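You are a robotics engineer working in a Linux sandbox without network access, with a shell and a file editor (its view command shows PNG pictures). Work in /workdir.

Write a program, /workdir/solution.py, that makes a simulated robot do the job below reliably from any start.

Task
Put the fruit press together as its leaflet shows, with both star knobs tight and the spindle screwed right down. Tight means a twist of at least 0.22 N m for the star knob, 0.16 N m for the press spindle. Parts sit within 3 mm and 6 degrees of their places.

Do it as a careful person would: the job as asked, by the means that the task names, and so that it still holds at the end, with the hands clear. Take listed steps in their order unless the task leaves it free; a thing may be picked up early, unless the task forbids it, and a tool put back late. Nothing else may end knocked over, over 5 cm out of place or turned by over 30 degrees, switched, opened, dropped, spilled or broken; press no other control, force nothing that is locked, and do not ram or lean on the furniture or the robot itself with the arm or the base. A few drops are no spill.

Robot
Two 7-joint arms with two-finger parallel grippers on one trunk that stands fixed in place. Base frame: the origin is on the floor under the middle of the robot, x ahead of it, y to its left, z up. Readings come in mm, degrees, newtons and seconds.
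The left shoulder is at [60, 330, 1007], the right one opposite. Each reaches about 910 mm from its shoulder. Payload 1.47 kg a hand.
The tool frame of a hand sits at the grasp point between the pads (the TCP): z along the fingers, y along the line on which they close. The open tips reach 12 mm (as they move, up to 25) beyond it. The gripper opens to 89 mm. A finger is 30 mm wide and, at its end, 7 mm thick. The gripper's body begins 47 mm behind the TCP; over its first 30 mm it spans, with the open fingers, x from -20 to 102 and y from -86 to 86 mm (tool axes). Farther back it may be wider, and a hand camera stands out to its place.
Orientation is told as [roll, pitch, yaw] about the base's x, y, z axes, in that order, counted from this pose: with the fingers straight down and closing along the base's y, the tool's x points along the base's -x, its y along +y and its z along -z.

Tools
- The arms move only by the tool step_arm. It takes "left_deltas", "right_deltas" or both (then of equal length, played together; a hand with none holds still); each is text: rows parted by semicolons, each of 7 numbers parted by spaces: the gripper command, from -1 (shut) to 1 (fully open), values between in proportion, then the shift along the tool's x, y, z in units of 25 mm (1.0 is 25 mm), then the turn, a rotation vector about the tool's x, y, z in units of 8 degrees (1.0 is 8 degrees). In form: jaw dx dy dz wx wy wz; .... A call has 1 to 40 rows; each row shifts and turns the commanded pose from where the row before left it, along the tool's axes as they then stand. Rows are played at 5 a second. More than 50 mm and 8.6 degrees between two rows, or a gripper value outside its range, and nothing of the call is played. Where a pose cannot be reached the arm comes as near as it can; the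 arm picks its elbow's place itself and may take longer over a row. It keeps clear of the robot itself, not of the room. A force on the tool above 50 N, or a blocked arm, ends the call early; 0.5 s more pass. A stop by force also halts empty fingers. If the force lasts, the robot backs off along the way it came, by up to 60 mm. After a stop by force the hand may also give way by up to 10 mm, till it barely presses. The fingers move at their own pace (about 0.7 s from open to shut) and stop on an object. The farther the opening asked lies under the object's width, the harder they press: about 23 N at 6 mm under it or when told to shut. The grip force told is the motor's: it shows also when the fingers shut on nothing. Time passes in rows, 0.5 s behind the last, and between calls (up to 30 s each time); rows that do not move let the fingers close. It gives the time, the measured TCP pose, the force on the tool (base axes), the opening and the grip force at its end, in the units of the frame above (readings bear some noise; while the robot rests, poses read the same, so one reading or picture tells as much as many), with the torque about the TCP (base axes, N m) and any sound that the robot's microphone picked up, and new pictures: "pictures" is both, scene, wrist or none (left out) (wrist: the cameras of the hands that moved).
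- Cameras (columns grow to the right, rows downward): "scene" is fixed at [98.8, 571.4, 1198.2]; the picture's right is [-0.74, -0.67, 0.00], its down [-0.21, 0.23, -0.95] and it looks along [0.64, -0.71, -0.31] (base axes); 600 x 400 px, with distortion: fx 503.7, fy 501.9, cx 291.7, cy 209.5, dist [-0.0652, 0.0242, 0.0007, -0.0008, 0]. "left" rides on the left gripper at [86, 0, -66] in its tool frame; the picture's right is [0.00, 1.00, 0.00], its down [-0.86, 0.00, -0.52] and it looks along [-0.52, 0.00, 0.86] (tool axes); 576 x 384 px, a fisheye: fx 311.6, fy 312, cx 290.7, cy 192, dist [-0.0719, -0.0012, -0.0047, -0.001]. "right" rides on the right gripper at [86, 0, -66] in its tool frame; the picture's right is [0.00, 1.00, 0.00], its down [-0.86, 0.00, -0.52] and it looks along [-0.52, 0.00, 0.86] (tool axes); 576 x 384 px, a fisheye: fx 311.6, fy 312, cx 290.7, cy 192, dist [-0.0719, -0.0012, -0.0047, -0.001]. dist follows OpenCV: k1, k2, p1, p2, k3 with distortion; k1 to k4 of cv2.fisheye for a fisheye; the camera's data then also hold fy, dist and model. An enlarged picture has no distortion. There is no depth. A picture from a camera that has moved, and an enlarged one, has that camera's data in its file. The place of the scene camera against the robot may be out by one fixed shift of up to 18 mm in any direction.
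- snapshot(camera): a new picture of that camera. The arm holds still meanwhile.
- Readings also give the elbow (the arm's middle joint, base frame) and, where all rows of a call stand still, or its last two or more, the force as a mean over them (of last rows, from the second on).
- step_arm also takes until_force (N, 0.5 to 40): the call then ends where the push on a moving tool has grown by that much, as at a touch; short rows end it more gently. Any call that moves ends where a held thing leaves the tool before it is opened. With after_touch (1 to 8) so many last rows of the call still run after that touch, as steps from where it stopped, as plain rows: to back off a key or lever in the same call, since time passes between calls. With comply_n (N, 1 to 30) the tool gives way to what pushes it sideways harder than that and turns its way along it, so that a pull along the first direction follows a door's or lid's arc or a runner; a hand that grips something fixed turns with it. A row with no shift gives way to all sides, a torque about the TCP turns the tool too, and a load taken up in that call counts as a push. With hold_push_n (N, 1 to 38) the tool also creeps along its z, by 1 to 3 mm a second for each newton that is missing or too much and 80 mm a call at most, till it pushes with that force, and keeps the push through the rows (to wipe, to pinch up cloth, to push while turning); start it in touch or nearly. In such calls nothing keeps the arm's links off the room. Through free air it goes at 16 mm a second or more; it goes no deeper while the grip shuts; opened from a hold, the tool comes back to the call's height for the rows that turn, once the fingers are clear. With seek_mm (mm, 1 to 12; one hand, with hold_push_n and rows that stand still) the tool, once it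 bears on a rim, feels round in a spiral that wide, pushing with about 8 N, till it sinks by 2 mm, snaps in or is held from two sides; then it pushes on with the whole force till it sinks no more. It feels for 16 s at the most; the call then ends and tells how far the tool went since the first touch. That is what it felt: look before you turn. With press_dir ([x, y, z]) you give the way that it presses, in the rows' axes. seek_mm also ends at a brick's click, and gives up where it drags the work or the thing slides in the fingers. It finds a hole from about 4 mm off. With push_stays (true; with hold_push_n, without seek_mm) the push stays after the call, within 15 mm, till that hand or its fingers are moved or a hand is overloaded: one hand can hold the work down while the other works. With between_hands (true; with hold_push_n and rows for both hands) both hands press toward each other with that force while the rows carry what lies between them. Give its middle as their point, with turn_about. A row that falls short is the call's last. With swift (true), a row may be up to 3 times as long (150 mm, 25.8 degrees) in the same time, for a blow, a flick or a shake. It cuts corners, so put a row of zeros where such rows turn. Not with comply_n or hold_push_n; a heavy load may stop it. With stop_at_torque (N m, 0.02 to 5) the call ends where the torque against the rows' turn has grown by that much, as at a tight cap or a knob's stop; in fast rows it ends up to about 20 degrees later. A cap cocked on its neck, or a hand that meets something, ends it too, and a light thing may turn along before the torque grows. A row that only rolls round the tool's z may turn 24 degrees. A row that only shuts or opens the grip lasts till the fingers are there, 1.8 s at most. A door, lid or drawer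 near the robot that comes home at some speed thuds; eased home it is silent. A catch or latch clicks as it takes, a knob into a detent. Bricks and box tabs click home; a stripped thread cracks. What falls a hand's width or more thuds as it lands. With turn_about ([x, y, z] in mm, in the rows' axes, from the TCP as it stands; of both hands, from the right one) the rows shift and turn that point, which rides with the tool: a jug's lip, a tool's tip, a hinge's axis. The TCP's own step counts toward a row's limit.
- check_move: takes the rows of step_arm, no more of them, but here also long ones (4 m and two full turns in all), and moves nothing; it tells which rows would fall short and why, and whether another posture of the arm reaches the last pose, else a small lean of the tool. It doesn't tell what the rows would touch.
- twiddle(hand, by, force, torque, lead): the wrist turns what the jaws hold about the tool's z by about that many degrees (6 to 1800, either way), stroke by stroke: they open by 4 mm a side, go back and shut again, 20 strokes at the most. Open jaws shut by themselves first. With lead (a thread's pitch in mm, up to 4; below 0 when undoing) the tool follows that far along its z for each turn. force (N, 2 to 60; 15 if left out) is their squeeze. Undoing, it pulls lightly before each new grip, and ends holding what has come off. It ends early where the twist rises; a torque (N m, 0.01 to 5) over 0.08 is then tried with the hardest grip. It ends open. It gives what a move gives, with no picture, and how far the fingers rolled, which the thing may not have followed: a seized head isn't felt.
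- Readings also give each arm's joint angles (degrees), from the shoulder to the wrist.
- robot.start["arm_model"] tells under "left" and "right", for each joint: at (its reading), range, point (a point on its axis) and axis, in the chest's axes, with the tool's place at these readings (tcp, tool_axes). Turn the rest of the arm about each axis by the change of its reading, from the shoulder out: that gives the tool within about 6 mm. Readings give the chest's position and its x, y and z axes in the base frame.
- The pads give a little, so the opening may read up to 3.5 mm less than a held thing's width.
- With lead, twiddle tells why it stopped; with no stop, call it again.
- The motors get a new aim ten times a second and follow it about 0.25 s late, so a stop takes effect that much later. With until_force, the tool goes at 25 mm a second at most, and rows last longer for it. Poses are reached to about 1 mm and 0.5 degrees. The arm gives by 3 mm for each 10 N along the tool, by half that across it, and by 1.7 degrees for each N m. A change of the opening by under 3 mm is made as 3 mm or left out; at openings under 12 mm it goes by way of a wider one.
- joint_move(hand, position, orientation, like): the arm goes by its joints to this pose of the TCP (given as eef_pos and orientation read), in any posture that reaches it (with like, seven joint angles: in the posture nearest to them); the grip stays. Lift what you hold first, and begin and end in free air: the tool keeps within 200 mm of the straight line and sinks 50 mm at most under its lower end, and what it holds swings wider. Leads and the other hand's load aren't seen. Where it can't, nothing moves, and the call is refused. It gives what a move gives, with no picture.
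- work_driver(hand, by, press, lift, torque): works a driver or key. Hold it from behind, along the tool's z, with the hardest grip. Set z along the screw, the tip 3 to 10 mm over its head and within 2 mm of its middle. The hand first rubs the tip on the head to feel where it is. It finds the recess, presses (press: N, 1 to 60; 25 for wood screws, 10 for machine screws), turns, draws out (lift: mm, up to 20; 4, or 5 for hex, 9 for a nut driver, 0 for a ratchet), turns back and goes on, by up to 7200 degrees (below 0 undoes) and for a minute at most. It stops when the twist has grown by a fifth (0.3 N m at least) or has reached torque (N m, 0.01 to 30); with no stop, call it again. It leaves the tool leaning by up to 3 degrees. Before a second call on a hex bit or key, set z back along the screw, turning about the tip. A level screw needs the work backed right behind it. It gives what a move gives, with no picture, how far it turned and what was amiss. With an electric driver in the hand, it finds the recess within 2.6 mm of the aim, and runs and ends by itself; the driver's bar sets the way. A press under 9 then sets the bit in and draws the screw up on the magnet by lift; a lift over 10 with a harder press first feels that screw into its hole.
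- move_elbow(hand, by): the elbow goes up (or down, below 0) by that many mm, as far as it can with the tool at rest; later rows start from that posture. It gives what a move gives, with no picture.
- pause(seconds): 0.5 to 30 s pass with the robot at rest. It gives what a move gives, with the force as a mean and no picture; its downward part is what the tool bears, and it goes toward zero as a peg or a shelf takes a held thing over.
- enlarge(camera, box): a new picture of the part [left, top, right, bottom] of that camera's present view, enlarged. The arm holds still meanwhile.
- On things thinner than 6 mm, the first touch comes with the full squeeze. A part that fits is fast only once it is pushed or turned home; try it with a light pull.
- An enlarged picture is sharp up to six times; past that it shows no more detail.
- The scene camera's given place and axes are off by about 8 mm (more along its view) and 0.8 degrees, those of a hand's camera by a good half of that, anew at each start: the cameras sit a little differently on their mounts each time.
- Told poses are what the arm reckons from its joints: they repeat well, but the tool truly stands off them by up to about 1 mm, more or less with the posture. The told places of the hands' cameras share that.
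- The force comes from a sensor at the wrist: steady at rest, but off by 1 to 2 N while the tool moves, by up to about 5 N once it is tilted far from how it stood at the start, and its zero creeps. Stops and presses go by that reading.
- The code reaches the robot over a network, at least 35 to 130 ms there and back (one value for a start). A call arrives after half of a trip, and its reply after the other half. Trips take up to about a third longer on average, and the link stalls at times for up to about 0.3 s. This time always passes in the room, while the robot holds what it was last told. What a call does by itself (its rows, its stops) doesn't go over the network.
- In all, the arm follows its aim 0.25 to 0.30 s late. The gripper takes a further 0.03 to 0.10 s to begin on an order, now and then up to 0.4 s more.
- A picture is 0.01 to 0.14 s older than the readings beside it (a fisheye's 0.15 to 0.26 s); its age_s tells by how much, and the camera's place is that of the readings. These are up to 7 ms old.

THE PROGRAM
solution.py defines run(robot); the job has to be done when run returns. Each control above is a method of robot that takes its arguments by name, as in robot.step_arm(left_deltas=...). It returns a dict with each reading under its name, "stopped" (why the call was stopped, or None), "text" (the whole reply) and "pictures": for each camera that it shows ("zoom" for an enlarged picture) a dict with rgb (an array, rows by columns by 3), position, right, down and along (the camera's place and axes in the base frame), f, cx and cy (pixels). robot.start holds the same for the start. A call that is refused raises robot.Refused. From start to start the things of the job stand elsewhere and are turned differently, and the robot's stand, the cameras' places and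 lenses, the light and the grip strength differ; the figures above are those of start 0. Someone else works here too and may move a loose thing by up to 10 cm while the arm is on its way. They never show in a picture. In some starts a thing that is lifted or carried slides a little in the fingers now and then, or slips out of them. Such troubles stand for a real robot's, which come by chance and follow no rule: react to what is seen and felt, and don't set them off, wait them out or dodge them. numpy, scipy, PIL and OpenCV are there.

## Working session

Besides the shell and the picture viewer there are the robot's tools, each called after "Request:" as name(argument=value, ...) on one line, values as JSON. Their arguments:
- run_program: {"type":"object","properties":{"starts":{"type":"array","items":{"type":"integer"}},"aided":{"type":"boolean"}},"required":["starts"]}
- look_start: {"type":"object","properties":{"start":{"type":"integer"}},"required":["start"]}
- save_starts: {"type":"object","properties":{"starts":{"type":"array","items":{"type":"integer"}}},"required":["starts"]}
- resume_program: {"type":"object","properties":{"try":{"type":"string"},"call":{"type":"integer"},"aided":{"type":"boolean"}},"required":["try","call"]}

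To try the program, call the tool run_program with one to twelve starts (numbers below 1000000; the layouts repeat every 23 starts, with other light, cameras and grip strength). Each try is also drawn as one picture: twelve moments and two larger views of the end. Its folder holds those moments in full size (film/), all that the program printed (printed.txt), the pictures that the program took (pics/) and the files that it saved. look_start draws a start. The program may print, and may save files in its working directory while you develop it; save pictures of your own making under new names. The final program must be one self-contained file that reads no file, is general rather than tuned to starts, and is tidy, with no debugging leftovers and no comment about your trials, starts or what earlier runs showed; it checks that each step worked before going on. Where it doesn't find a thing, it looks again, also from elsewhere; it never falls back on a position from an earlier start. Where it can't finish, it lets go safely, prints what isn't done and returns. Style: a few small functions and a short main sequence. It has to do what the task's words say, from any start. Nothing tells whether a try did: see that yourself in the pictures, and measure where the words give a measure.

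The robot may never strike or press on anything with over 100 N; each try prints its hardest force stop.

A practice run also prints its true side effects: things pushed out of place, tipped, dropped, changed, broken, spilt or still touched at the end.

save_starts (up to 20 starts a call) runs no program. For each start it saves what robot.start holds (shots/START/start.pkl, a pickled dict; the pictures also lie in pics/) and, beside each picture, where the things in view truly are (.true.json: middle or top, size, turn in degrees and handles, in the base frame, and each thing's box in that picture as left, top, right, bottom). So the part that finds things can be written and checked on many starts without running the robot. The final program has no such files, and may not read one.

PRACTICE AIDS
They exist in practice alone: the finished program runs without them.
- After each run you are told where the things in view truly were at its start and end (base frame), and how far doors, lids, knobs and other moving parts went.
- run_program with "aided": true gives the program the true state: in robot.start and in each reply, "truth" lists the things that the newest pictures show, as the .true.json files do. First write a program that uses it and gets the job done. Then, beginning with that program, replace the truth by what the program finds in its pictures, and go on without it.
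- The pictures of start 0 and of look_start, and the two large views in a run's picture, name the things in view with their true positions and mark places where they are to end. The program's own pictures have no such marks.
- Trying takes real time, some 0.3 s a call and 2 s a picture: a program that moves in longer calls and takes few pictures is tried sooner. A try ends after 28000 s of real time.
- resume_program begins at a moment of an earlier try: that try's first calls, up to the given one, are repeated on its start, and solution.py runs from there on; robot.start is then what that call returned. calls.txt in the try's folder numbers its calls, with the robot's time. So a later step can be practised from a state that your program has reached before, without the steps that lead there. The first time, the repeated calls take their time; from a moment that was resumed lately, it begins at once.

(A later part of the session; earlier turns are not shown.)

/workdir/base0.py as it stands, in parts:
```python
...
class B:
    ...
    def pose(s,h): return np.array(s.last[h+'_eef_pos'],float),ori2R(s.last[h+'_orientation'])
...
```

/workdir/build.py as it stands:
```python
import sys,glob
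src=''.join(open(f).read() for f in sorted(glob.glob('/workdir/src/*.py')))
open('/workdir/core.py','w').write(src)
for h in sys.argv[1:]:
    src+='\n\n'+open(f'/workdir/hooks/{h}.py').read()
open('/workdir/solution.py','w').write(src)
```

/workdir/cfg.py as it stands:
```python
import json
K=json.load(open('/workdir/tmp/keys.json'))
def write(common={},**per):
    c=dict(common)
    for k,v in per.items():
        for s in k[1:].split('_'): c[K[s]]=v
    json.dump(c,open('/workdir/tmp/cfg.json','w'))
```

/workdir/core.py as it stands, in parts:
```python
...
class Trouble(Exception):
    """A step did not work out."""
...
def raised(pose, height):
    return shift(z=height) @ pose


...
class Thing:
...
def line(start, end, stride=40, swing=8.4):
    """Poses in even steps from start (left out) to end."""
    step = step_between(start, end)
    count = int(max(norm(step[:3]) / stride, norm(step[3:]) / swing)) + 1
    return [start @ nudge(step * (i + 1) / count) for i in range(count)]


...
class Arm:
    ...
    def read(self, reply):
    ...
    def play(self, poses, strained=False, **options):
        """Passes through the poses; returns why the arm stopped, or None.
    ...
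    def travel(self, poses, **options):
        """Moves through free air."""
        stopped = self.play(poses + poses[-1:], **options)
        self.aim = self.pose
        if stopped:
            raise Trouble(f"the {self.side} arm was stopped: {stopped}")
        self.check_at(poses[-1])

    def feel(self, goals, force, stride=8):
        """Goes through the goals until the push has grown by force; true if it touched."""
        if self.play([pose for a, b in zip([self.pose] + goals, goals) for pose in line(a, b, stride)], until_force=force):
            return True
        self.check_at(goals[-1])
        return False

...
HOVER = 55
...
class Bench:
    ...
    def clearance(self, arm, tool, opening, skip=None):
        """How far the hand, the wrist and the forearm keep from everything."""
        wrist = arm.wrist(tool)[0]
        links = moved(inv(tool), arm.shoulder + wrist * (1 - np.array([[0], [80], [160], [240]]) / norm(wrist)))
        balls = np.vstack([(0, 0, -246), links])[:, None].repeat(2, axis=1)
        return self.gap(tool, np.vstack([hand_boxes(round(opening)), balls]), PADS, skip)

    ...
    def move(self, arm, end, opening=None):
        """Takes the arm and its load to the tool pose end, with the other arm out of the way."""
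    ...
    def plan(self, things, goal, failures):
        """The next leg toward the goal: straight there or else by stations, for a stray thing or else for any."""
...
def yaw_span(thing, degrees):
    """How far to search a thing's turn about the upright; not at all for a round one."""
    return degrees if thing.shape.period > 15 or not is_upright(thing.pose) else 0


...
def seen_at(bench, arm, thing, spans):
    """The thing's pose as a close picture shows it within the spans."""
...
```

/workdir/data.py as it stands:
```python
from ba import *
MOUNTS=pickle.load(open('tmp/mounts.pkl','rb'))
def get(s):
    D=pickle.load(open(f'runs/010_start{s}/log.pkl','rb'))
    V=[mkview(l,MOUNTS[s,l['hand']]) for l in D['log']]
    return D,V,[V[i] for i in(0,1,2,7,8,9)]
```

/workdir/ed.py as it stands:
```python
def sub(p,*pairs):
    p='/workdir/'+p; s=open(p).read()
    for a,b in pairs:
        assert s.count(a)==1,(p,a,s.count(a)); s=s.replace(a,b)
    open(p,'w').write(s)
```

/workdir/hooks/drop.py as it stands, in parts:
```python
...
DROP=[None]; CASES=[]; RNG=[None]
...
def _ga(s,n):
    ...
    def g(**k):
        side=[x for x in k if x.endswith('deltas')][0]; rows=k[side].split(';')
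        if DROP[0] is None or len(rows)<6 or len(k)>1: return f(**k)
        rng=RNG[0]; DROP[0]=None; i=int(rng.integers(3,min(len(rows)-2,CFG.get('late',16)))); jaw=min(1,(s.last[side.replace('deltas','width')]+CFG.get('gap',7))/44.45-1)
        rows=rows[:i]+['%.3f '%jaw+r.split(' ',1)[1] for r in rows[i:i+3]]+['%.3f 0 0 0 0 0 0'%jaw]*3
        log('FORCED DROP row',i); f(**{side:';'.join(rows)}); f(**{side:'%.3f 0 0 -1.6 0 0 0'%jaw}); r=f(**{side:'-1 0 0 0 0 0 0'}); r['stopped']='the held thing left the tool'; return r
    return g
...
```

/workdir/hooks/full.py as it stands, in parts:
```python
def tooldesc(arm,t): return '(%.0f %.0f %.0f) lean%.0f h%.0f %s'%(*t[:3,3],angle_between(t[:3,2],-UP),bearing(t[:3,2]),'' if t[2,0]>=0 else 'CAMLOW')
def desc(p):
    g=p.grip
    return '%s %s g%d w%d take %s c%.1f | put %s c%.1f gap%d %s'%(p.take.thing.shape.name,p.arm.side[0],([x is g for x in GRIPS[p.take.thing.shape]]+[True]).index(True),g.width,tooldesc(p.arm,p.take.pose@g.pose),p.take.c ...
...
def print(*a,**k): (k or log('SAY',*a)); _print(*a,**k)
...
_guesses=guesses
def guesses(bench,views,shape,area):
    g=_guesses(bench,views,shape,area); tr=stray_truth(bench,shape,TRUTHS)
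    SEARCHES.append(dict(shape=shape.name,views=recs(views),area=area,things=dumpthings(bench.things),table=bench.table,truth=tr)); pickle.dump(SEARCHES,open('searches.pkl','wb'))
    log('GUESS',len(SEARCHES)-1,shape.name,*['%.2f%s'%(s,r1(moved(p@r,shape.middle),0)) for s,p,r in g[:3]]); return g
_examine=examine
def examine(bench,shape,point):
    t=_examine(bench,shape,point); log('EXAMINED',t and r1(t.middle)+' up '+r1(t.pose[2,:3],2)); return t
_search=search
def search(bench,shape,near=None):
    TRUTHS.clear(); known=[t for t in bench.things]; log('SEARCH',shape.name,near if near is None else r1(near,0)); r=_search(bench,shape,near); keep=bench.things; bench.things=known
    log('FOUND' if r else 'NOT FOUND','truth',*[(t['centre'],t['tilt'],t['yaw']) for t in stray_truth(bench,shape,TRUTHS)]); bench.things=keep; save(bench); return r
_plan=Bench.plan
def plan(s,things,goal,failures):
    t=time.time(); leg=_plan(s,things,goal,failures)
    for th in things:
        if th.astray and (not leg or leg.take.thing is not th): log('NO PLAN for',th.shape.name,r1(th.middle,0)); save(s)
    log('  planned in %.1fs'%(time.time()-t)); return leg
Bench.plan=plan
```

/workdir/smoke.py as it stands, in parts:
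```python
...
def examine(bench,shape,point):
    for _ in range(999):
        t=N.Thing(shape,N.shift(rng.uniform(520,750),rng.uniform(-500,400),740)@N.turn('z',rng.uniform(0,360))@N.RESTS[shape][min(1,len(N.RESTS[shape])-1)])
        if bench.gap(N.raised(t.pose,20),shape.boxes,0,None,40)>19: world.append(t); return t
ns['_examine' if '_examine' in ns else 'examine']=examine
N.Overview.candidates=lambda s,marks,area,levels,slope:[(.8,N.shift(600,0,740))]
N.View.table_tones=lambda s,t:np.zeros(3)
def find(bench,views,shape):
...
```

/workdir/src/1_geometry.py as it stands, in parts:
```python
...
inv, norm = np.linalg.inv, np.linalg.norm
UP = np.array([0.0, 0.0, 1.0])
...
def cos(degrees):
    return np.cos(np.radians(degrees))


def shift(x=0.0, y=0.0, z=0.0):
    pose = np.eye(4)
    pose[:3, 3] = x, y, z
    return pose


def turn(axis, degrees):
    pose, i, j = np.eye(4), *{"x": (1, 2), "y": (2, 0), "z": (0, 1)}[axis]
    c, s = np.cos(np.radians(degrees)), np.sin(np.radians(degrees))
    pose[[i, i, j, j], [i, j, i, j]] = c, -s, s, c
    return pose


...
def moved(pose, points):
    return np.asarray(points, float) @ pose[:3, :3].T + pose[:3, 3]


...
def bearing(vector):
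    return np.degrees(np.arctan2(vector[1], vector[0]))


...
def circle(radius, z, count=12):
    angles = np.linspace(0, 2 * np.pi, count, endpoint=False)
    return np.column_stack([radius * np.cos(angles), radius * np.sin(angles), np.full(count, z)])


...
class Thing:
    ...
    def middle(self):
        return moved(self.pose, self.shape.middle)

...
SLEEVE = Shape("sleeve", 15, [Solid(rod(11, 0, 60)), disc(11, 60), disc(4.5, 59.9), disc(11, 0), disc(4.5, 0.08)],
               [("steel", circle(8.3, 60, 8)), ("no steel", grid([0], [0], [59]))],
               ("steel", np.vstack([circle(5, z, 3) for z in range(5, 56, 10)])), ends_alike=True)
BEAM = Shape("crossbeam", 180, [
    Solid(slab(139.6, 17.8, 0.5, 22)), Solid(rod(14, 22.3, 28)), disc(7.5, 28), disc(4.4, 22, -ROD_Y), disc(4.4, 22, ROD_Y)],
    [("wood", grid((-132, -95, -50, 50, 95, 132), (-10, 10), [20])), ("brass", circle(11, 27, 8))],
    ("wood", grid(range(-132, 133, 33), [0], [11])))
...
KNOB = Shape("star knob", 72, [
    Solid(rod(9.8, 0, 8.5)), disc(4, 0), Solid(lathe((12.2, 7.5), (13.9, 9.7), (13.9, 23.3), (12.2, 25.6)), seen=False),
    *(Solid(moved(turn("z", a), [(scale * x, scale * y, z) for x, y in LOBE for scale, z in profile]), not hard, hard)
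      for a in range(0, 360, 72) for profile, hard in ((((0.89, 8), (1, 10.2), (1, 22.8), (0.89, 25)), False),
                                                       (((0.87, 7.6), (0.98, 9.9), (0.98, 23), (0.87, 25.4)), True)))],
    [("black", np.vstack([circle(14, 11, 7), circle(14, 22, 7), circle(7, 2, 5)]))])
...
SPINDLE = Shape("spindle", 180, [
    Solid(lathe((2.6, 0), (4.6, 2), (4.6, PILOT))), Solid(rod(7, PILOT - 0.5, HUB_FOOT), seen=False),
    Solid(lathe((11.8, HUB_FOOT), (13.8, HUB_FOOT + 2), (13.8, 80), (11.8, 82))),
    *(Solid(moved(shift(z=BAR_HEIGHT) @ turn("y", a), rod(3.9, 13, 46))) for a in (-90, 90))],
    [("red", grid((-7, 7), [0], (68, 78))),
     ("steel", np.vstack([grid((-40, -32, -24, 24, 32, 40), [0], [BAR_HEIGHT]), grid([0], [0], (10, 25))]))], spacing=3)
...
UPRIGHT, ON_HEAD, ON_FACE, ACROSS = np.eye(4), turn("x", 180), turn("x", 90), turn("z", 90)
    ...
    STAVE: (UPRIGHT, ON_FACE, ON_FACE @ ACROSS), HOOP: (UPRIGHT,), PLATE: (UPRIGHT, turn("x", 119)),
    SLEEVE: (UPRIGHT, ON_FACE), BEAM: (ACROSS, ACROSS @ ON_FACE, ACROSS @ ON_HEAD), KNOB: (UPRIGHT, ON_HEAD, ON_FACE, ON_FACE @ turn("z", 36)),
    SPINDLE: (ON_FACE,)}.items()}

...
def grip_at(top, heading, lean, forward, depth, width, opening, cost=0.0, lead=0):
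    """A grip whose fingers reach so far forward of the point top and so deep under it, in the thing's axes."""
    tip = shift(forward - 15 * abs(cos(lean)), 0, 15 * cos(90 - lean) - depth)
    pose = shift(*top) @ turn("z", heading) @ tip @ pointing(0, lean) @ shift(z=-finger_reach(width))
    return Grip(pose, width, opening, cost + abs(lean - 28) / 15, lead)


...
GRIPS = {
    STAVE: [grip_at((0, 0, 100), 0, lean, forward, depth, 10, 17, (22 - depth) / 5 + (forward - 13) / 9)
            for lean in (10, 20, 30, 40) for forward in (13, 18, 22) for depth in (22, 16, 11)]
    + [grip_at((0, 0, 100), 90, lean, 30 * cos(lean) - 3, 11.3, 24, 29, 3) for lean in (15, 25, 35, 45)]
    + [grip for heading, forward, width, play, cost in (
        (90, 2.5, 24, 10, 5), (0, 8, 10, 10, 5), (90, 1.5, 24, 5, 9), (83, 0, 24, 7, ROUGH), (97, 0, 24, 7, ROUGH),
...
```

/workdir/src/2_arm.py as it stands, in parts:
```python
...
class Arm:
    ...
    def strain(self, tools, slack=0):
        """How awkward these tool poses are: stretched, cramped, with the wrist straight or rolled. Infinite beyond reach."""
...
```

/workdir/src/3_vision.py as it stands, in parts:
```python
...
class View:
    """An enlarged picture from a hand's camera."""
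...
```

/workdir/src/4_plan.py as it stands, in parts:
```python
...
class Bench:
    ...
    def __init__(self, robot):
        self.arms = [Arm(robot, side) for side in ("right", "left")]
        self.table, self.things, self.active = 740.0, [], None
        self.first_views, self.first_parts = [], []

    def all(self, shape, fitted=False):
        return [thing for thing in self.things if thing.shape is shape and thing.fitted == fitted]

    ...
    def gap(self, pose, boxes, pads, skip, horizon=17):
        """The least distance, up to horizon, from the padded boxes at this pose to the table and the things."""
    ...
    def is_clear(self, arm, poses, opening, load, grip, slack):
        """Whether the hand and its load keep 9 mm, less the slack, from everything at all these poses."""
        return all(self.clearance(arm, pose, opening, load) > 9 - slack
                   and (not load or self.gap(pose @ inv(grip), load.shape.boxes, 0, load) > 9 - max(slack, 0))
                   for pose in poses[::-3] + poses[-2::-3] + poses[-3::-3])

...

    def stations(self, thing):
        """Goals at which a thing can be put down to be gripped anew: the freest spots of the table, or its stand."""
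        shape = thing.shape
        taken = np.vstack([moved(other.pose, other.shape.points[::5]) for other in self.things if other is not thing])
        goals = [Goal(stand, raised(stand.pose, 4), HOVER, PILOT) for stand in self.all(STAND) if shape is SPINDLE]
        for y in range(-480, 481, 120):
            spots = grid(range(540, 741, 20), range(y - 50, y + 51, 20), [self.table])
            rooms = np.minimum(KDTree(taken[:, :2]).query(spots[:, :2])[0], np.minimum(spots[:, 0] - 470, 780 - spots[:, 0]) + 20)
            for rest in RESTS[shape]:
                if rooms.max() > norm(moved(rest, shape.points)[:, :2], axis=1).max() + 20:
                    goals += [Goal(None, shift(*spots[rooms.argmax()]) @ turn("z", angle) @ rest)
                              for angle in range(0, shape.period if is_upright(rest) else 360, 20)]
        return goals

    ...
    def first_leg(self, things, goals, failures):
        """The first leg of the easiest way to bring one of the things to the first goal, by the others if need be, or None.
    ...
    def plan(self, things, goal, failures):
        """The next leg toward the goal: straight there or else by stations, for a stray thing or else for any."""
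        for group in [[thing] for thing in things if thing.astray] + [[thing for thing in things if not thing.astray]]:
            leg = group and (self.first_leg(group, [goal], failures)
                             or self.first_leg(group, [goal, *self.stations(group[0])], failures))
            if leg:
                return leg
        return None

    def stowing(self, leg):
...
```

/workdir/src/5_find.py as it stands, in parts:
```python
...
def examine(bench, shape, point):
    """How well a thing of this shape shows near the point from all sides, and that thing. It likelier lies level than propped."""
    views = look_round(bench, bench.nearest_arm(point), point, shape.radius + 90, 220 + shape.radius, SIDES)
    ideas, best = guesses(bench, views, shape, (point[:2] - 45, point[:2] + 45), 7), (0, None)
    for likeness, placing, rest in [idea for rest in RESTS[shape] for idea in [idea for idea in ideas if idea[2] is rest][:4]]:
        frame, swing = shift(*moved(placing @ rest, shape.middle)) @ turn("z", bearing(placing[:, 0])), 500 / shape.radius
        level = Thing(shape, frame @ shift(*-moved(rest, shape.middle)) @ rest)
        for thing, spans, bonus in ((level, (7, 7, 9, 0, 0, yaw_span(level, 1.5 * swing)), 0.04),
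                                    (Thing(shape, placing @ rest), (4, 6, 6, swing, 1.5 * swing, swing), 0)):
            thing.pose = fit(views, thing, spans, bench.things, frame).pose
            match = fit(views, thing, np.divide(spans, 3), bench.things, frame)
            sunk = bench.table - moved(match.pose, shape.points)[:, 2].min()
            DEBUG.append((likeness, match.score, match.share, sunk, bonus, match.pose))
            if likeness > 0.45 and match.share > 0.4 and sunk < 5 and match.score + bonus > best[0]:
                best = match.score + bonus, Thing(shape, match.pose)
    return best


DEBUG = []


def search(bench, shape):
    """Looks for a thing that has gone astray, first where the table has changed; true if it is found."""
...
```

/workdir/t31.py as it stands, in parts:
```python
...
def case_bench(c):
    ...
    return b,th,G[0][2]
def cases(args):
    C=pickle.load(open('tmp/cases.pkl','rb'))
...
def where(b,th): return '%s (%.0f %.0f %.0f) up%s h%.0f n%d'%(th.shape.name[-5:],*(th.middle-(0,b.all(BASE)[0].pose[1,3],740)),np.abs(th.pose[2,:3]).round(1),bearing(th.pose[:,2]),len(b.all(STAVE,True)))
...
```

```bash
cd /workdir; cat t31.py cases.py st.py lg.sh; nproc; free -g; ls
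```

```text
"""planner on all real cases"""
from t13 import *
import rv
def case_bench(c):
    b=rv.bench_of(c); th=Thing(rv.SHAPES[c['shape']],c['pose']); th.astray=True
    b.things=[t for t in b.things if not(t.shape is STAVE and not t.fitted and abs(t.pose[2,2])<.9)]+[th]
    G=[g for g in goals(b) if g[1] is th.shape and not any(norm(t.pose[:2,3]-g[2].pose[:2,3])<5 for t in b.all(th.shape,True))]
    return b,th,G[0][2]
def cases(args):
    C=pickle.load(open('tmp/cases.pkl','rb'))
    if args and '/' in args[0]: k,n=map(int,args[0].split('/')); return C[k::n]
    return [c for c in C if not args or any(c['id'].startswith(a) for a in args)]
def where(b,th): return '%s (%.0f %.0f %.0f) up%s h%.0f n%d'%(th.shape.name[-5:],*(th.middle-(0,b.all(BASE)[0].pose[1,3],740)),np.abs(th.pose[2,:3]).round(1),bearing(th.pose[:,2]),len(b.all(STAVE,True)))
if __name__=='__main__':
  for c in cases(sys.argv[1:]):
    b,th,g=case_bench(c); t=time.time(); p=b.plan([th],g,[]); s='ok %s c%.1f %s'%(p.arm.side[0],p.take.cost,'direct' if p.goal is g else '') if p else 'NONE'
    if not p:
        b.things=[t for t in b.things if t is th or t.shape not in GRIPS]; s+=' bare: %s'%bool(b.plan([th],g,[]))
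    print(c['id'],where(b,th),s,'%.0fs'%(time.time()-t),flush=True)
"""real fallen cases -> tmp/cases.pkl"""
from rv import *
import re,os
C=[]
for f in sorted(glob.glob('runs/016_*/cases.pkl')):
    for i,c in enumerate(pickle.load(open(f,'rb'))):
        if c.get('pose') is not None: C.append(dict(id=f.split('/')[1].replace('_start','.')+':%d'%i,things=c['things'],table=c['table'],shape=c['shape'],pose=c['pose']))
for f in sorted(glob.glob('runs/01[7-9]_*/log.txt')+glob.glob('runs/0[2-9]*/log.txt')):
    run=os.path.dirname(f)
    for l in open(f):
        m=re.match(r'\[(\d+)\] FOUND truth(.*)',l)
        if m and os.path.exists(run+'/state_%s.pkl'%m.group(1)):
            W=pickle.load(open(run+'/state_%s.pkl'%m.group(1),'rb')); n,p,_=W['things'][-1]; mid=moved(p,SHAPES[n].middle)
            tr=[np.array(t[0]) for t in eval('['+m.group(2).strip().replace(') (','),(')+']')]
            if n=='hoop' and '017' in run or mid[0]<480 or mid[0]>930 or (n=='stave' and not any(norm(t-mid)<8 for t in tr)): continue
            C.append(dict(id=run[5:].replace('_start','.')+':'+m.group(1),things=W['things'][:-1],table=W['table'],shape=n,pose=p))
pickle.dump(C,open('tmp/cases.pkl','wb')); print(len(C))
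"""summary of fits and events in runs"""
from rv import *
import sys,re,os
np.set_printoptions(suppress=True,linewidth=200)
for run in sorted(sum((glob.glob('runs/'+a+'*') for a in sys.argv[1:]),[])):
    if not os.path.exists(run+'/fits.pkl'): continue
    F=[f for f in fits(run) if len(f['views'])==1 and f['views'][0][0]>36]; print('==',run)
    def step(f):
        fr=shift(*moved(f['before'],SHAPES[f['shape']].middle)) if f['frame'] is None else f['frame']; return step_between(fr,f['after']@inv(f['before'])@fr)
    for i,f in enumerate(F):
        s=step(f); c=f['views'][0][0]; sp=f['spans']; tag=None
        if sp[0]==8 and f['frame'] is not None:
            g=F[i-1]
            if .8*f['score']>g['score'] or max(f['score'],g['score'])<.6: tag='SLID still %.2f'%g['score']
        elif f['frame'] is None and (f['score']<.62 or norm(s[:3])>2.6): tag={4:'hover',2.5:'host',2:'after'}.get(sp[0],'?')
        if tag: print('  ',c,f['shape'],tag,'%.2f sh %.2f'%(f['score'],f['share']),s.round(1))
    L=open(run+'/log.txt').read().split('\n')
    ev=[l.split()[0]+k for l in L for k,p in(('seek','seek_mm'),('thud','thud'),('left','left the tool'),('click','click'),('crack','crack'),('REF','REFUSED'),('short','fell short'),('50N','above 50')) if p in l and l.startswith('[')]
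    print('   events',*ev)
    Fm=[(max(abs(float(x)) for x in m.group(2).split()),m.group(1)) for l in L for m in [re.search(r'^(\[\d+\]).* F \[([^]]*)\]',l)] if m]
    print('   max force',sorted(Fm)[-3:])
#!/bin/bash
# lg.sh run from to : log lines between calls, joints cut
awk -v a=${2:-37} -v b=${3:-99999} '{n=substr($1,2)+0; if($1 !~ /^\[/) n=last; last=n; if(n>=a && n<=b) print}' runs/$1/log.txt | sed -E 's/ j \[[^]]*\]//; s/ +/ /g; s/ of \[[^]]*\]//; s/ [0-9.]+s$//' | cut -c1-${4:-230}
2
               total        used        free      shared  buff/cache   available
Mem:               3           0           3           0           0           3
Swap:              0           0           0
ba.py
ba_base.py
ba_f.py
ba_knob.py
ba_parts.py
base0.py
base1.py
build.py
cal1.py
cal2.py
cal3.py
cases.py
cfg.py
core.py
data.py
dev.py
ed.py
hooks
lg.sh
mont.py
pics
runs
rv.py
shots
smoke.py
solution.py
src
st.py
start0
sv.py
t1.py
t10.py
t11.py
t12.py
t13.py
t14.py
t15.py
t16.py
t17.py
t18.py
t19.py
t2.py
t20.py
t21.py
t22.py
t23.py
t24.py
t25.py
t26.py
t27.py
t28.py
t29.py
t3.py
t30.py
t31.py
t4.py
t5.py
t6.py
t7.py
t8.py
t9.py
t_fit.py
tmp
```

```bash
cd /workdir; cat t13.py rv.py | head -90; cat > t32.py <<'E'
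"""top views of cases"""
from t31 import *
def draw(b,th,size=300,scale=0.8,extra=()):
    im=np.full((size,size,3),235,np.uint8); c=th.middle
    def px(p): return np.column_stack([size/2-(p[:,1]-c[1])*scale,size/2-(p[:,0]-c[0])*scale]).astype(np.int32)
    S=[(moved(t.pose,s.corners),t) for t in list(b.things)+list(extra) for s in t.shape.solids if s.hard]
    for p,t in sorted(S,key=lambda a:a[0][:,2].max()):
        g=int(np.clip(220-1.3*(p[:,2].max()-740),40,220)); col=(0,0,255) if t is th else (0,200,0) if t in extra else (g,g,g) if t.shape not in GRIPS else (g,g,60)
        h=cv2.convexHull(px(p)); cv2.fillConvexPoly(im,h,col); cv2.polylines(im,[h],True,(0,0,0),1)
    cv2.rectangle(im,(0,0),(size-1,size-1),(0,0,0)); return im
if __name__=='__main__':
    ims=[]
    for c in cases(sys.argv[1:]):
        b,th,g=case_bench(c); im=draw(b,th); cv2.putText(im,c['id']+' x%.0f y%.0f'%tuple(th.middle[:2]),(3,12),0,.4,(0,0,200)); ims.append(im); print(c['id'],where(b,th))
    ims+=[ims[0]*0]*(-len(ims)%3); cv2.imwrite('tmp/f.png',np.vstack([np.hstack(ims[i:i+3]) for i in range(0,len(ims),3)]))
E
python t32.py 016.1:4 016.7:3 016.7:4 016.7:5 016.1:0 017.2:157
```

```text
"""offline planner test with fallen things"""
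from data import *
import sys
Wd=pickle.load(open('tmp/worlds.pkl','rb'))
SH=dict(base=BASE,rack=RACK,leaflet=LEAFLET,hoop=HOOP,plate=PLATE,beam=BEAM,sleeve=SLEEVE,knob=KNOB,spindle=SPINDLE,stand=STAND,stave=STAVE)
class R: pass
def mk(s,dy=0):
    r=R(); r.start=pickle.load(open(f'shots/{s}/start.pkl','rb')); b=Bench(r)
    b.things=[Thing(SH[k.rstrip('0123456789')],shift(y=dy)@p) for k,p in Wd[s].items()]; return b
def tooldesc(arm,t): return '(%.0f %.0f %.0f) lean%.0f h%.0f rel%.0f %s'%(*t[:3,3],angle_between(t[:3,2],-UP),bearing(t[:3,2]),wrapped(bearing(t[:3,2])-bearing(t[:3,3]-arm.shoulder)),'camup' if t[2,0]>=0 else 'CAMLOW')
def desc(p):
    g=p.grip
    return '%s g%d w%d take %s c%.1f | put %s c%.1f %s'%(p.arm.side[0],[x is g for x in GRIPS[p.take.thing.shape]].index(True),g.width,tooldesc(p.arm,p.take.pose@g.pose),p.take.cost%40,tooldesc(p.arm,p.put.pose@g.pose),p.put.cost,'' if p.goal.host else 'STATION up%.0f'%abs(p.goal.pose[2,2]))
def do(b,name,shape,goal,show=True):
    for n in range(6):
        t=time.time(); p=b.plan(b.all(shape),goal,[])
        if show or not p or p.goal is not goal or n: print(name.ljust(6),desc(p) if p else 'NONE','%.1fs'%(time.time()-t),flush=True)
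        if not p: th=b.all(shape)[0]; break
        th=p.take.thing; th.pose=p.put.pose; th.astray=True; b.active=p.arm
        if p.goal is goal: break
    th.pose=goal.pose; th.fitted=True
    return n+1 if p else 0
def goals(b):
    H=b.all(BASE)[0]; B=H.pose
    return [(str(a),STAVE,Goal(H,B@turn('z',a)@shift(60,0,27)@turn('z',90),112,19,(0,5,9,14))) for a in [0,-60,60,-30,-90,-120,30,-150,90,120,150,180]]+[
     ('hoop',HOOP,Goal(H,B@shift(z=113),40,14,(0,5,9))),('plate',PLATE,Goal(H,B@shift(z=46),105,85)),
     *[('sleeve',SLEEVE,Goal(H,B@shift(0,y,100),106,92)) for y in(-118,118)],('beam',BEAM,Goal(H,B@shift(z=160)@turn('z',90),46,32)),
     *[('knob',KNOB,Goal(H,B@shift(0,y,191),18,0,(0,),60)) for y in(118,-118)],('spind',SPINDLE,Goal(H,B@shift(z=152),52,36,(0,),int(os.environ.get('SW',60))))]
import os
if __name__=='__main__':
  for s in map(int,sys.argv[1:]):
    b=mk(s); print('start',s,b.all(BASE)[0].pose[:3,3])
    for name,shape,goal in goals(b): do(b,name,shape,goal,name in('30','spind'))
"""replay views of a run"""
from ba import *
import json,glob
SHAPES={s.name:s for s in list(globals().values()) if isinstance(s,Shape) and s is not FULL_RACK}
def things_of(d):
    out=[]
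    for n,p,f in d: t=Thing(SHAPES[n],p); t.fitted=f; out.append(t)
    return out
@lru_cache(None)
def picmap(run):
    calls=[int(l.split()[0]) for l in open(run+'/calls.txt') if 'enlarge' in l]
    files=sorted(glob.glob(run+'/pics/*_zoom.png'),key=lambda f:int(f.split('/')[-1].split('_')[0]))
    return dict(zip(calls[::-1],files[::-1]))
def view_of(run,rec,mount=None):
    call,side,tool,width,m=rec; p=dev.load(picmap(run)[call]); a=FA(); a.side=side; a.pose=tool; a.width=width; a.mount=m if mount is None else mount
    v=View(p,a); v.call=call; return v
def fits(run): return pickle.load(open(run+'/fits.pkl','rb'))
def survey_of(run):
    W=pickle.load(open(run+'/world.pkl','rb')); F=fits(run)
    return W,[view_of(run,r,W['arms'][r[1]]['mount']) for r in F[0]['views']]
class R: pass
def bench_of(W,things=True):
    r=R(); r.start=pickle.load(open('shots/0/start.pkl','rb')); b=Bench(r); b.table=W['table']
    if things: b.things=things_of(W['things'])
    return b
def show_fits(run,calls,name='f',size=400,cols=4):
    ims=[]
    for f in fits(run):
        if len(f['views'])==1 and f['views'][0][0] in calls:
            v=view_of(run,f['views'][0]); im=cv2.resize(draw(v,[Thing(SHAPES[f['shape']],f['after'])],things_of(f['others'])),(size,size),interpolation=cv2.INTER_AREA)
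            cv2.putText(im,'%d %s %.2f'%(v.call,f['shape'],f['score']),(4,16),0,.55,(255,255,0),1); ims.append(im)
    grid_show(name,ims,cols)
def grid_show(name,ims,cols=4):
    cols=min(cols,len(ims)); ims=ims+[np.zeros_like(ims[0])]*(-len(ims)%cols)
    dev.show(name,np.vstack([np.hstack(ims[i:i+cols]) for i in range(0,len(ims),cols)]))
016.1:0 stave (857 26 4) up[0.1 1.  0. ] h-70 n0
016.1:4 stave (603 73 6) up[0.  1.  0.1] h94 n4
016.7:3 stave (576 251 5) up[0.1 1.  0. ] h-95 n2
016.7:4 stave (593 -79 6) up[0. 1. 0.] h-77 n3
016.7:5 stave (727 -39 46) up[0.1 1.  0.3] h-91 n4
017.2:157 stave (787 206 11) up[1. 0. 0.] h-145 n6
```

View /workdir/tmp/f.png

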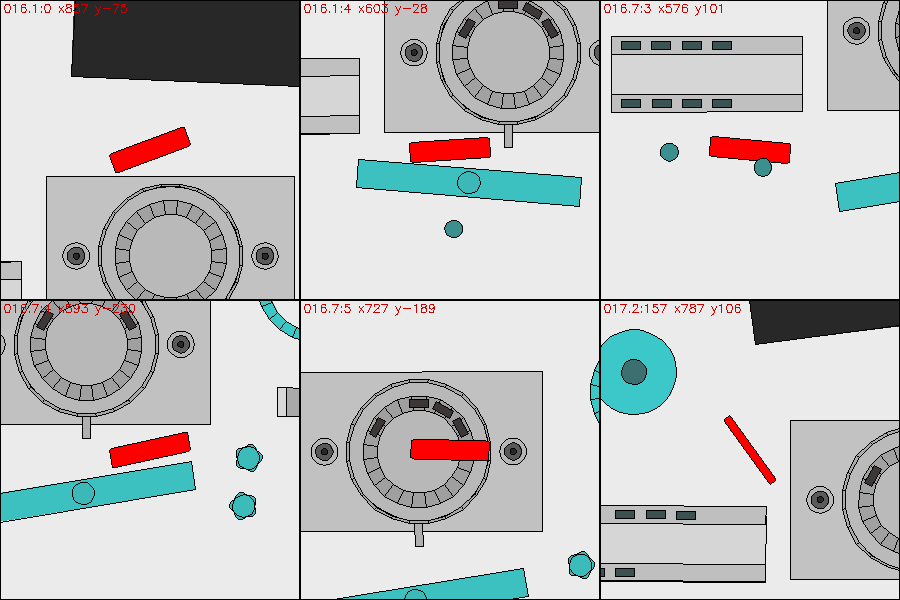

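```bash
cd /workdir; cat > tmp/e1.py <<'E'
from ed import sub
sub('src/5_find.py',("""            DEBUG.append((likeness, match.score, match.share, sunk, bonus, match.pose))
""",""),("""DEBUG = []


""",""))
sub('src/1_geometry.py',("""    SLEEVE: (UPRIGHT, ON_FACE), BEAM: (ACROSS, ACROSS @ ON_FACE, ACROSS @ ON_HEAD), KNOB: (UPRIGHT, ON_HEAD, ON_FACE, ON_FACE @ turn("z", 36)),
    SPINDLE: (ON_FACE,)}.items()}""","""    SLEEVE: (UPRIGHT, ON_FACE), BEAM: (ACROSS, ACROSS @ ON_FACE, ACROSS @ ON_HEAD, turn("y", 90)),
    KNOB: (UPRIGHT, ON_HEAD, ON_FACE, ON_FACE @ turn("z", 36)), SPINDLE: (ON_FACE,)}.items()}"""))
sub('src/4_plan.py',("""        self.first_views, self.first_parts = [], []
""","""        self.first_views, self.first_parts, self.bad_spots = [], [], []
"""),
("""    def stations(self, thing):
""","""    def freedom(self, spots, thing):
        \"\"\"How far these spots on the table lie from all but the thing, and within the strip that the arms reach well.\"\"\"
        taken = np.vstack([moved(other.pose, other.shape.points[::5]) for other in self.things if other is not thing] + self.bad_spots)
        return np.minimum(KDTree(taken[:, :2]).query(spots[:, :2])[0], np.minimum(spots[:, 0] - 450, 800 - spots[:, 0]))

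    def stations(self, thing):
"""),
("""        taken = np.vstack([moved(other.pose, other.shape.points[::5]) for other in self.things if other is not thing])
        goals""","""        goals"""),
("""            rooms = np.minimum(KDTree(taken[:, :2]).query(spots[:, :2])[0], np.minimum(spots[:, 0] - 470, 780 - spots[:, 0]) + 20)
""","""            rooms = self.freedom(spots, thing)
"""),
("""        \"\"\"The next leg toward the goal: straight there or else by stations, for a stray thing or else for any.\"\"\"
        for group in [[thing] for thing in things if thing.astray] + [[thing for thing in things if not thing.astray]]:
            leg = group and (self.first_leg(group, [goal], failures)
                             or self.first_leg(group, [goal, *self.stations(group[0])], failures))
            if leg:
                return leg
        return None
""","""        \"\"\"The next leg that brings one of the things toward the goal, straight there or else by stations, or None.\"\"\"
        return self.first_leg(things, [goal], failures) or self.first_leg(things, [goal, *self.stations(things[0])], failures)

    def dragging(self, thing):
        \"\"\"The arm, the pose of its shut fingers on top of a thing, and the stroke that draws it best into the open, or None.\"\"\"
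        points, core = moved(thing.pose, thing.shape.points), thing.shape.boxes + [[1.5], [-1.5]]
        strokes = [stroke for step in circle(10, 0, 24) for stroke in itertools.takewhile(
            lambda stroke: self.gap(shift(*stroke + 2 * UP) @ thing.pose, core, 0, thing) > 0, np.outer(range(1, 21), step))]
        strokes = [stroke for stroke in strokes if norm(stroke) > 25]
        worths = [np.minimum(self.freedom(points[::9] + stroke, thing), 60).mean() - norm(stroke) / 30 for stroke in strokes]
        end = points[norm(points - thing.middle, axis=1).argmax()] - thing.middle
        tops = [points[(points[:, 2] - 0.6 * norm(points[:, :2] - (thing.middle + part * end)[:2], axis=1)).argmax()]
                for part in (0, 0.6, -0.6)]
        presses = [(arm, grip_at(top, bearing(top - arm.shoulder) + aside, lean, 30 * cos(lean), 0, 0, 0).pose)
                   for lean in (20, 35, 5, 45, 55, 65) for aside in (0, -25, 25, -50, 50) for top in tops for arm in self.arms]

        def is_free(arm, tools):
            return np.isfinite(arm.strain(np.array(tools))).all() and self.is_clear(arm, tools, 0, thing, inv(core_pose) @ tools[0], 9)

        return None
"""))
E
echo
```

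```text
(no output)
```

```bash
cd /workdir; python - <<'E'
s=open('tmp/e1.py').read()
i=s.index('        points, core = moved'); j=s.index('"""))\n',i)
s=s[:i]+'''        points, core = moved(thing.pose, thing.shape.points), thing.shape.boxes + [[1.5], [-1.5]]
        aside = 0.6 * thing.shape.radius * thing.pose[:3, np.ptp(thing.shape.points, axis=0).argmax()]
        tops = [points[(points[:, 2] - 0.4 * norm(points - thing.middle - part * aside, axis=1)).argmax()] for part in (0, 1, -1)]
        presses = [(arm, grip_at(top, bearing(top - arm.shoulder) + heading, lean, 30 * cos(lean), 0, 0, 0).pose)
                   for top in tops for heading in (0, -20, 20, -45, 45) for lean in (25, 15, 35, 45, 55, 65) for arm in self.arms]
        strokes = [stroke for step in circle(10, 0, 24) for stroke in itertools.takewhile(
            lambda stroke: self.gap(shift(*stroke + 2 * UP) @ thing.pose, core, 0, thing) > 0, np.outer(range(1, 21), step))]

        def worth(stroke):
            return np.minimum(self.freedom(points[::9] + stroke, thing), 60).mean() - norm(stroke) / 30

        def is_free(arm, tools):
            return np.isfinite(arm.strain(np.array(tools))).all() and all(self.clearance(arm, tool, 0, thing) > 2 for tool in tools)

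        presses = [(arm, tool) for arm, tool in presses if is_free(arm, line(raised(tool, HOVER + 15), tool, 15))]
        return next(((arm, tool, stroke) for stroke in sorted(strokes, key=worth)[::-1] if norm(stroke) > 25 for arm, tool in presses
                     if is_free(arm, line(tool, shift(*stroke) @ tool, 12)[::-1])), None)
'''+s[j:]
s+='''
sub('src/6_handle.py',("""        raise Trouble(f"the {thing.shape.name} does not go in")""","""        bench.bad_spots += [] if goal.host else [seat[:3, 3]]
        raise Trouble(f"the {thing.shape.name} does not go in")"""),
("""    thing.pose = seen_at(bench, arm, thing, (4, 4, 0, 0, 0, yaw_span(thing, 5)))
""","""    with suppress(*[Trouble] * thing.astray):
        thing.pose = seen_at(bench, arm, thing, (4, 4, 0, 0, 0, yaw_span(thing, 5)))
"""),
("""def put_in(bench, shape, goal):
""","""def drag(bench, thing, arm, tool, stroke):
    \\"\\"\\"Draws a thing that cannot be gripped where it lies along under the fingertips.\\"\\"\\"
    bench.move(arm, raised(tool, HOVER), 0)
    thing.in_doubt = True
    if arm.feel([raised(tool, 8), raised(tool, -5)], 3):
        arm.play(line(arm.pose, shift(*stroke) @ arm.pose, 6), hold_push_n=4, press_dir=(-arm.pose[2, :3]).tolist())
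    arm.travel(line(arm.pose, raised(arm.pose, HOVER), 14))


def next_leg(bench, shape, goal, failures, may_drag):
    \\"\\"\\"The next leg for a stray part of this shape, or else for any, or None.\\"\\"\\"
    for thing in [thing for thing in bench.all(shape) if thing.astray]:
        if leg := bench.plan([thing], goal, failures):
            return leg
        if way := may_drag and bench.dragging(thing):
            drag(bench, thing, *way)
            raise Trouble(f"the {shape.name} had to be drawn into the open")
    others = [thing for thing in bench.all(shape) if not thing.astray]
    return others and bench.plan(others, goal, failures)


def put_in(bench, shape, goal):
"""),
("for _ in range(16):","for attempt in range(16):"),
("leg = bench.plan(bench.all(shape), goal, failures)","leg = next_leg(bench, shape, goal, failures, attempt < 8)"))
'''
open('tmp/e1.py','w').write(s)
E
PYTHONPATH=. python tmp/e1.py && python build.py && grep -n "def around" core.py; cat > t33.py <<'E'
"""drag planner on no-plan cases"""
from t32 import *
ims=[]
for c in cases(sys.argv[1:]):
    b,th,g=case_bench(c); extra=[]; p0=th.pose; msg=''
    for n in range(4):
        t=time.time(); p=b.plan([th],g,[]); msg+=' plan %s %.0fs'%(bool(p),time.time()-t)
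        if p: break
        t=time.time(); w=b.dragging(th); msg+=' drag %s %.0fs'%(w and (w[0].side[0]+tooldesc(w[0],w[1]),w[2][:2].round()),time.time()-t)
        if not w: break
        th.pose=shift(*w[2])@th.pose; extra.append(Thing(th.shape,th.pose))
    print(c['id'],msg,flush=True); th.pose=p0; ims.append(draw(b,th,extra=extra,scale=.6))
ims+=[ims[0]*0]*(-len(ims)%3); cv2.imwrite('tmp/f.png',np.vstack([np.hstack(ims[i:i+3]) for i in range(0,len(ims),3)]))
E
python t33.py 016.1:4 016.7:3 016.7:4 016.7:5 016.1:0 017.2:157
```

```text
016.1:0  plan False 2s drag ('r(856 -75 778) lean35 h18 rel0 camup', array([-8., 29.])) 2s plan False 2s drag ('r(848 -46 778) lean35 h20 rel0 camup', array([  8., -29.])) 2s plan False 2s drag ('r(856 -75 778) lean35 h18 rel0 camup', array([-8., 29.])) 2s plan False 1s drag ('r(848 -46 778) lean35 h20 rel0 camup', array([  8., -29.])) 2s
016.1:4  plan False 8s drag ('r(602 -28 780) lean35 h29 rel0 camup', array([ -0., -50.])) 13s plan False 7s drag ('r(604 -45 782) lean25 h28 rel-0 camup', array([ -0., -30.])) 13s plan False 7s drag ('r(603 -139 778) lean35 h19 rel0 camup', array([  -0., -140.])) 2s plan True 4s
016.7:3  plan False 5s drag ('r(585 136 777) lean15 h42 rel-0 camup', array([ 13., -48.])) 1s plan True 2s
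016.7:4  plan False 5s drag ('l(583 -196 779) lean45 h-45 rel-0 camup', array([  0., 200.])) 4s plan True 12s
016.7:5  plan False 6s drag ('r(720 -194 821) lean45 h12 rel0 camup', array([ 0., 30.])) 2s plan False 5s drag ('r(730 -162 821) lean25 h14 rel-0 camup', array([-15., -26.])) 3s plan True 9s
017.2:157  plan False 2s drag ('l(790 105 791) lean25 h-17 rel0 camup', array([-29.,  -8.])) 1s plan True 5s
```

View /workdir/tmp/f.png

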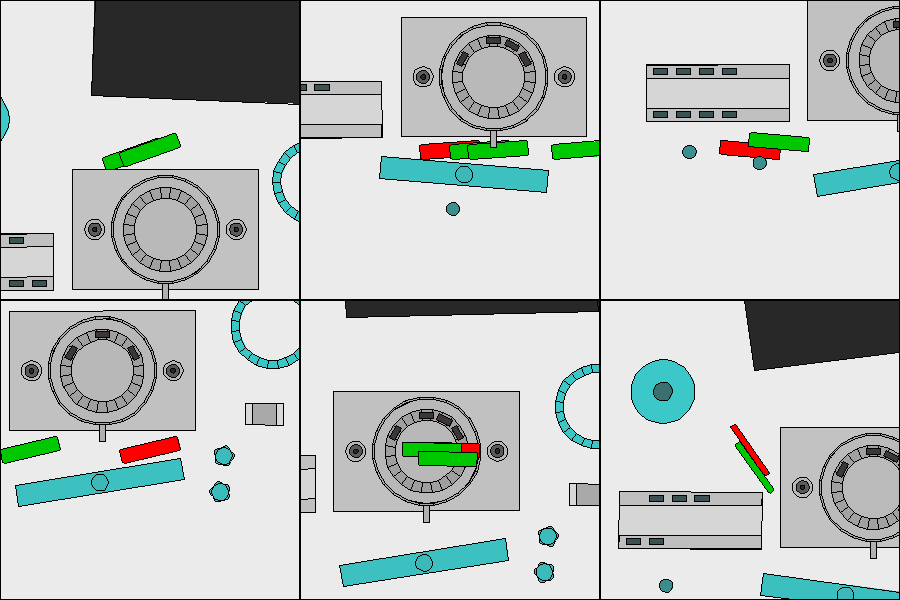

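```bash
cd /workdir; python - <<'E'
from ed import sub
sub('src/4_plan.py',("60).mean() - norm(stroke) / 30","60).mean() - abs(norm(stroke) - 130) / 6"))
E
python build.py; (python t33.py 016.1:4 016.7:3 016.7:4 016.7:5 016.1:0 017.2:157 > tmp/o1.txt &) ; python - <<'E'
from t31 import *
for c in cases([]):
    if c['shape']=='crossbeam':
        b,th,g=case_bench(c); print(c['id'],where(b,th),th.pose[2,2].round(1))
        for n in range(5):
            t=time.time(); p=b.plan([th],g,[]); print('   ',p and desc(p),'%.0fs'%(time.time()-t),flush=True)
            if not p or p.goal is g: break
            th.pose=p.put.pose
E
sleep 5; cat tmp/o1.txt
```

```text
016.8:2 sbeam (937 -5 14) up[0. 0. 1.] h127 n0 1.0
    None 0s
017.11:521 sbeam (566 6 13) up[0. 0. 1.] h172 n0 -1.0
    r g61 w36 take (571 -57 778) lean20 h82 rel54 camup c1.2 | put (536 -366 842) lean70 h-80 rel-76 CAMLOW c1.7 STATION up0 0s
    r g14 w36 take (543 -408 891) lean50 h100 rel109 CAMLOW c0.9 | put (725 -112 932) lean40 h90 rel72 camup c1.5  0s
017.9:418 sbeam (532 -61 13) up[0. 0. 1.] h10 n0 -1.0
    r g31 w36 take (510 8 778) lean40 h-80 rel-116 CAMLOW c1.2 | put (536 -214 1001) lean50 h80 rel66 camup c1.0 STATION up0 0s
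    r g14 w36 take (543 -172 891) lean50 h-100 rel-118 CAMLOW c0.8 | put (725 -63 932) lean40 h90 rel68 camup c1.8  0s
```

```bash
cd /workdir; sleep 45; cat tmp/o1.txt; python - <<'E'
from ed import sub
sub('hooks/full.py',("""def guesses(bench,views,shape,area):
    g=_guesses(bench,views,shape,area);""","""def guesses(bench,views,shape,area,apart):
    g=_guesses(bench,views,shape,area,apart);"""),
("""    t=_examine(bench,shape,point); log('EXAMINED',t and r1(t.middle)+' up '+r1(t.pose[2,:3],2)); return t""",
"""    s,t=_examine(bench,shape,point); log('EXAMINED %.2f'%s,t and r1(t.middle)+' up '+r1(t.pose[2,:3],2)); return s,t"""),
("def search(bench,shape,near=None):","def search(bench,shape):"),
("log('SEARCH',shape.name,near if near is None else r1(near,0)); r=_search(bench,shape,near);","log('SEARCH',shape.name); r=_search(bench,shape);"),
("""    t=time.time(); leg=_plan(s,things,goal,failures)
""","""    t=time.time()
    if CFG.get('dragfirst') and things[0].astray and CFG.pop('fresh',0): log('REFUSING PLAN'); return None
    leg=_plan(s,things,goal,failures)
"""),
("Bench.plan=plan\n","""Bench.plan=plan
_drag=drag
def drag(bench,thing,arm,tool,stroke):
    log('DRAG',thing.shape.name,'from',r1(thing.middle),'by',r1(stroke),'to',r1(thing.middle+stroke),arm.side,tooldesc(arm,tool)); _drag(bench,thing,arm,tool,stroke)
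"""))
sub('hooks/drop.py',("        log('FORCED DROP row',i);","        CFG['fresh']=1; log('FORCED DROP row',i);"))
sub('smoke.py',("world.append(t); return t","world.append(t); return .9,t"),("lambda s,marks,area,levels,slope:","lambda s,marks,area,levels,slope,apart:"),
("N.View.table_tones=","N.View.compare=lambda *a:None\nN.View.table_tones="))
E
cat tmp/keys.json; python - <<'E'
from cfg import write
write(dict(drop={'stave':.3,'sleeve':.5},dragfirst=1))
E
python build.py spy full drop; time python smoke.py 3 0.02; grep -E "SAY|DRAG|FAIL|Error|END" tmp/smoke/log.txt | head -30
```

```text
016.1:0  plan False 2s drag ('r(851 -74 777) lean45 h-2 rel-20 camup', array([ -0., -80.])) 3s plan False 1s drag ('r(854 -160 777) lean45 h57 rel45 camup', array([  -0., -100.])) 2s plan False 1s drag ('r(861 -293 774) lean55 h48 rel46 camup', array([  0., 120.])) 2s plan False 1s drag ('r(862 -174 774) lean55 h57 rel46 camup', array([  -0., -120.])) 2s
016.1:4  plan False 7s drag ('r(604 5 782) lean25 h32 rel-0 camup', array([ -0., -80.])) 15s plan False 7s drag ('r(603 -139 778) lean35 h19 rel0 camup', array([  -0., -130.])) 2s plan True 5s
016.7:3  plan False 6s drag ('r(585 136 777) lean15 h42 rel-0 camup', array([ 13., -48.])) 1s plan True 2s
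{"0": "765,-576", "1": "804,-349", "2": "786,-358", "3": "807,-453", "4": "759,-332", "5": "814,-456", "6": "826,-373", "7": "798,-435", "8": "782,-359", "9": "785,-322", "10": "909,-349", "11": "798,-391", "12": "799,-380", "13": "801,-376", "14": "783,-310", "15": "799,-316", "16": "796,-400", "17": "759,-360", "18": "840,-474", "19": "803,-396"}Trying again, as the stave slipped out of the fingers
Trying again, as the stave had to be drawn into the open
Trying again, as the stave slipped out of the fingers
Trying again, as the stave had to be drawn into the open
Trying again, as the stave slipped out of the fingers
Trying again, as the stave had to be drawn into the open
Trying again, as the stave slipped out of the fingers
Trying again, as the stave had to be drawn into the open
Trying again, as the sleeve slipped out of the fingers
Trying again, as the sleeve had to be drawn into the open
Trying again, as the sleeve slipped out of the fingers
Trying again, as the sleeve had to be drawn into the open
smoke end: calls 699 robot time 1359
[92] SAY Trying again, as the stave slipped out of the fingers
[111] DRAG stave from [743.3 369.6 745.0] by [-125.6 33.6 0.0] to [617.7 403.2 745.0] left (747 369 778) lean25 h3 
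[114] SAY Trying again, as the stave had to be drawn into the open
[175] SAY Trying again, as the stave slipped out of the fingers
[194] DRAG stave from [709.0 377.7 745.0] by [-125.6 33.6 0.0] to [583.4 411.3 745.0] left (712 378 778) lean25 h4 
[197] SAY Trying again, as the stave had to be drawn into the open
[273] SAY Trying again, as the stave slipped out of the fingers
[292] DRAG stave from [526.6 190.2 745.0] by [-0.0 -60.0 0.0] to [526.6 130.2 745.0] right (529 193 778) lean25 h48 
[297] SAY Trying again, as the stave had to be drawn into the open
[418] SAY Trying again, as the stave slipped out of the fingers
[439] DRAG stave from [601.3 398.7 745.0] by [-65.0 112.6 0.0] to [536.3 511.3 745.0] left (605 399 778) lean25 h7 
[442] SAY Trying again, as the stave had to be drawn into the open
[524] SAY Trying again, as the sleeve slipped out of the fingers
[543] DRAG sleeve from [727.0 -401.3 751.0] by [-0.0 -130.0 0.0] to [727.0 -531.3 751.0] right (730 -402 790) lean25 h-6 
[548] SAY Trying again, as the sleeve had to be drawn into the open
[591] SAY Trying again, as the sleeve slipped out of the fingers
[612] DRAG sleeve from [554.0 153.1 751.0] by [-33.6 125.6 0.0] to [520.3 278.6 751.0] right (556 155 790) lean25 h44 
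[617] SAY Trying again, as the sleeve had to be drawn into the open
[909] END real 71 rss 135 cpu 72
real	1m11.676s
user	1m11.503s
sys	0m0.148s
```

```bash
cd /workdir; python - <<'E'
from ed import sub
sub('src/4_plan.py',("""        return np.minimum(KDTree(taken[:, :2]).query(spots[:, :2])[0], np.minimum(spots[:, 0] - 450, 800 - spots[:, 0]))
""","""        x, y, _ = spots.T
        return np.min([KDTree(taken[:, :2]).query(spots[:, :2])[0], x - 450, 800 - x, 570 - abs(y)], axis=0)
"""))
E
python build.py; cat t27.py | head -30; python t27.py sleeve 017_start0 017_start3 017_start5 017_start2 017_start6 017_start9 2>&1 | tail -20
```

```text
"""margins of find: best and second best quality for each shape"""
from t26 import *
names=sys.argv[1].split(',')
for run in sys.argv[2:]:
    W,views=prepared('runs/'+run); T=things_of(W['things']); out=[]
    for shape in [s for s in STOCK if s.name.split()[-1] in names]:
        order=list(STOCK); b=bench_of(W,False); b.things=[t for t in T if t.shape in(BASE,STAVE,*order[:order.index(shape)])]
        o=Overview(views,b.things); reach=4+shape.radius/20; res=[]
        for rest in [shift(z=4), *RESTS[SPINDLE]] if shape is SPINDLE else [UPRIGHT]:
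          for l,p in o.candidates(shape.marks_at(rest),TABLE,(b.table,b.table),0,20):
            th=Thing(shape,p@rest); m=fit(views,th,(reach,reach,0,0,0,yaw_span(th,36 if shape is KNOB else 9)),b.things)
            refs=[t for t in T if t.shape is shape]; ref=min(refs,key=lambda t:norm(t.pose[:3,3]-m.pose[:3,3])); e=norm(ref.middle-moved(m.pose,shape.middle)); a=wrapped(bearing(ref.pose[:,0])-bearing(m.pose[:,0]),shape.period)
            res.append((l*m.score*min(2*m.share,1),l,m.score,e,a))
        res.sort(reverse=True); out.append(shape.name[-5:]+' '+' '.join('%s%.2f*%.2f%s'%('' if e<5 else 'X',l,s,'@%.0f'%a if e<5 and abs(a)>5 and shape.period>15 else '') for q,l,s,e,a in res[:STOCK[shape]+1]))
    print(run,' | '.join(out),flush=True)
017_start0 leeve 0.87*0.82 0.91*0.77 X0.73*0.18
017_start3 leeve 0.91*0.94 0.90*0.94 X0.78*0.35
017_start5 leeve X0.90*0.84 0.91*0.70 X0.75*0.34
017_start2 leeve 0.89*0.92 0.91*0.90 X0.75*0.36
017_start6 leeve 0.88*0.95 0.90*0.90 X0.75*0.38
017_start9 leeve 0.90*0.96 0.93*0.91 X0.74*0.29
```

```bash
cd /workdir; python - <<'E'
from cfg import write
parts={'plate':1,'sleeve':1,'crossbeam':1,'knob':1,'spindle':1}
write({}, s7_8=dict(drop={'stave':0.5},limit=2000,dragfirst=1,skip=['hoop','pressing plate','sleeves','crossbeam','star knobs','spindle']),
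 s9_10_16=dict(drop={'stave':0.55,'hoop':1},limit=2200,late=10,skip=['pressing plate','sleeves','crossbeam','star knobs','spindle']),
 s11_12_13=dict(drop=parts,limit=2400,late=10,loose=1,skip=['staves','hoop']))
E
python build.py spy full drop
```

```text
(no output)
```

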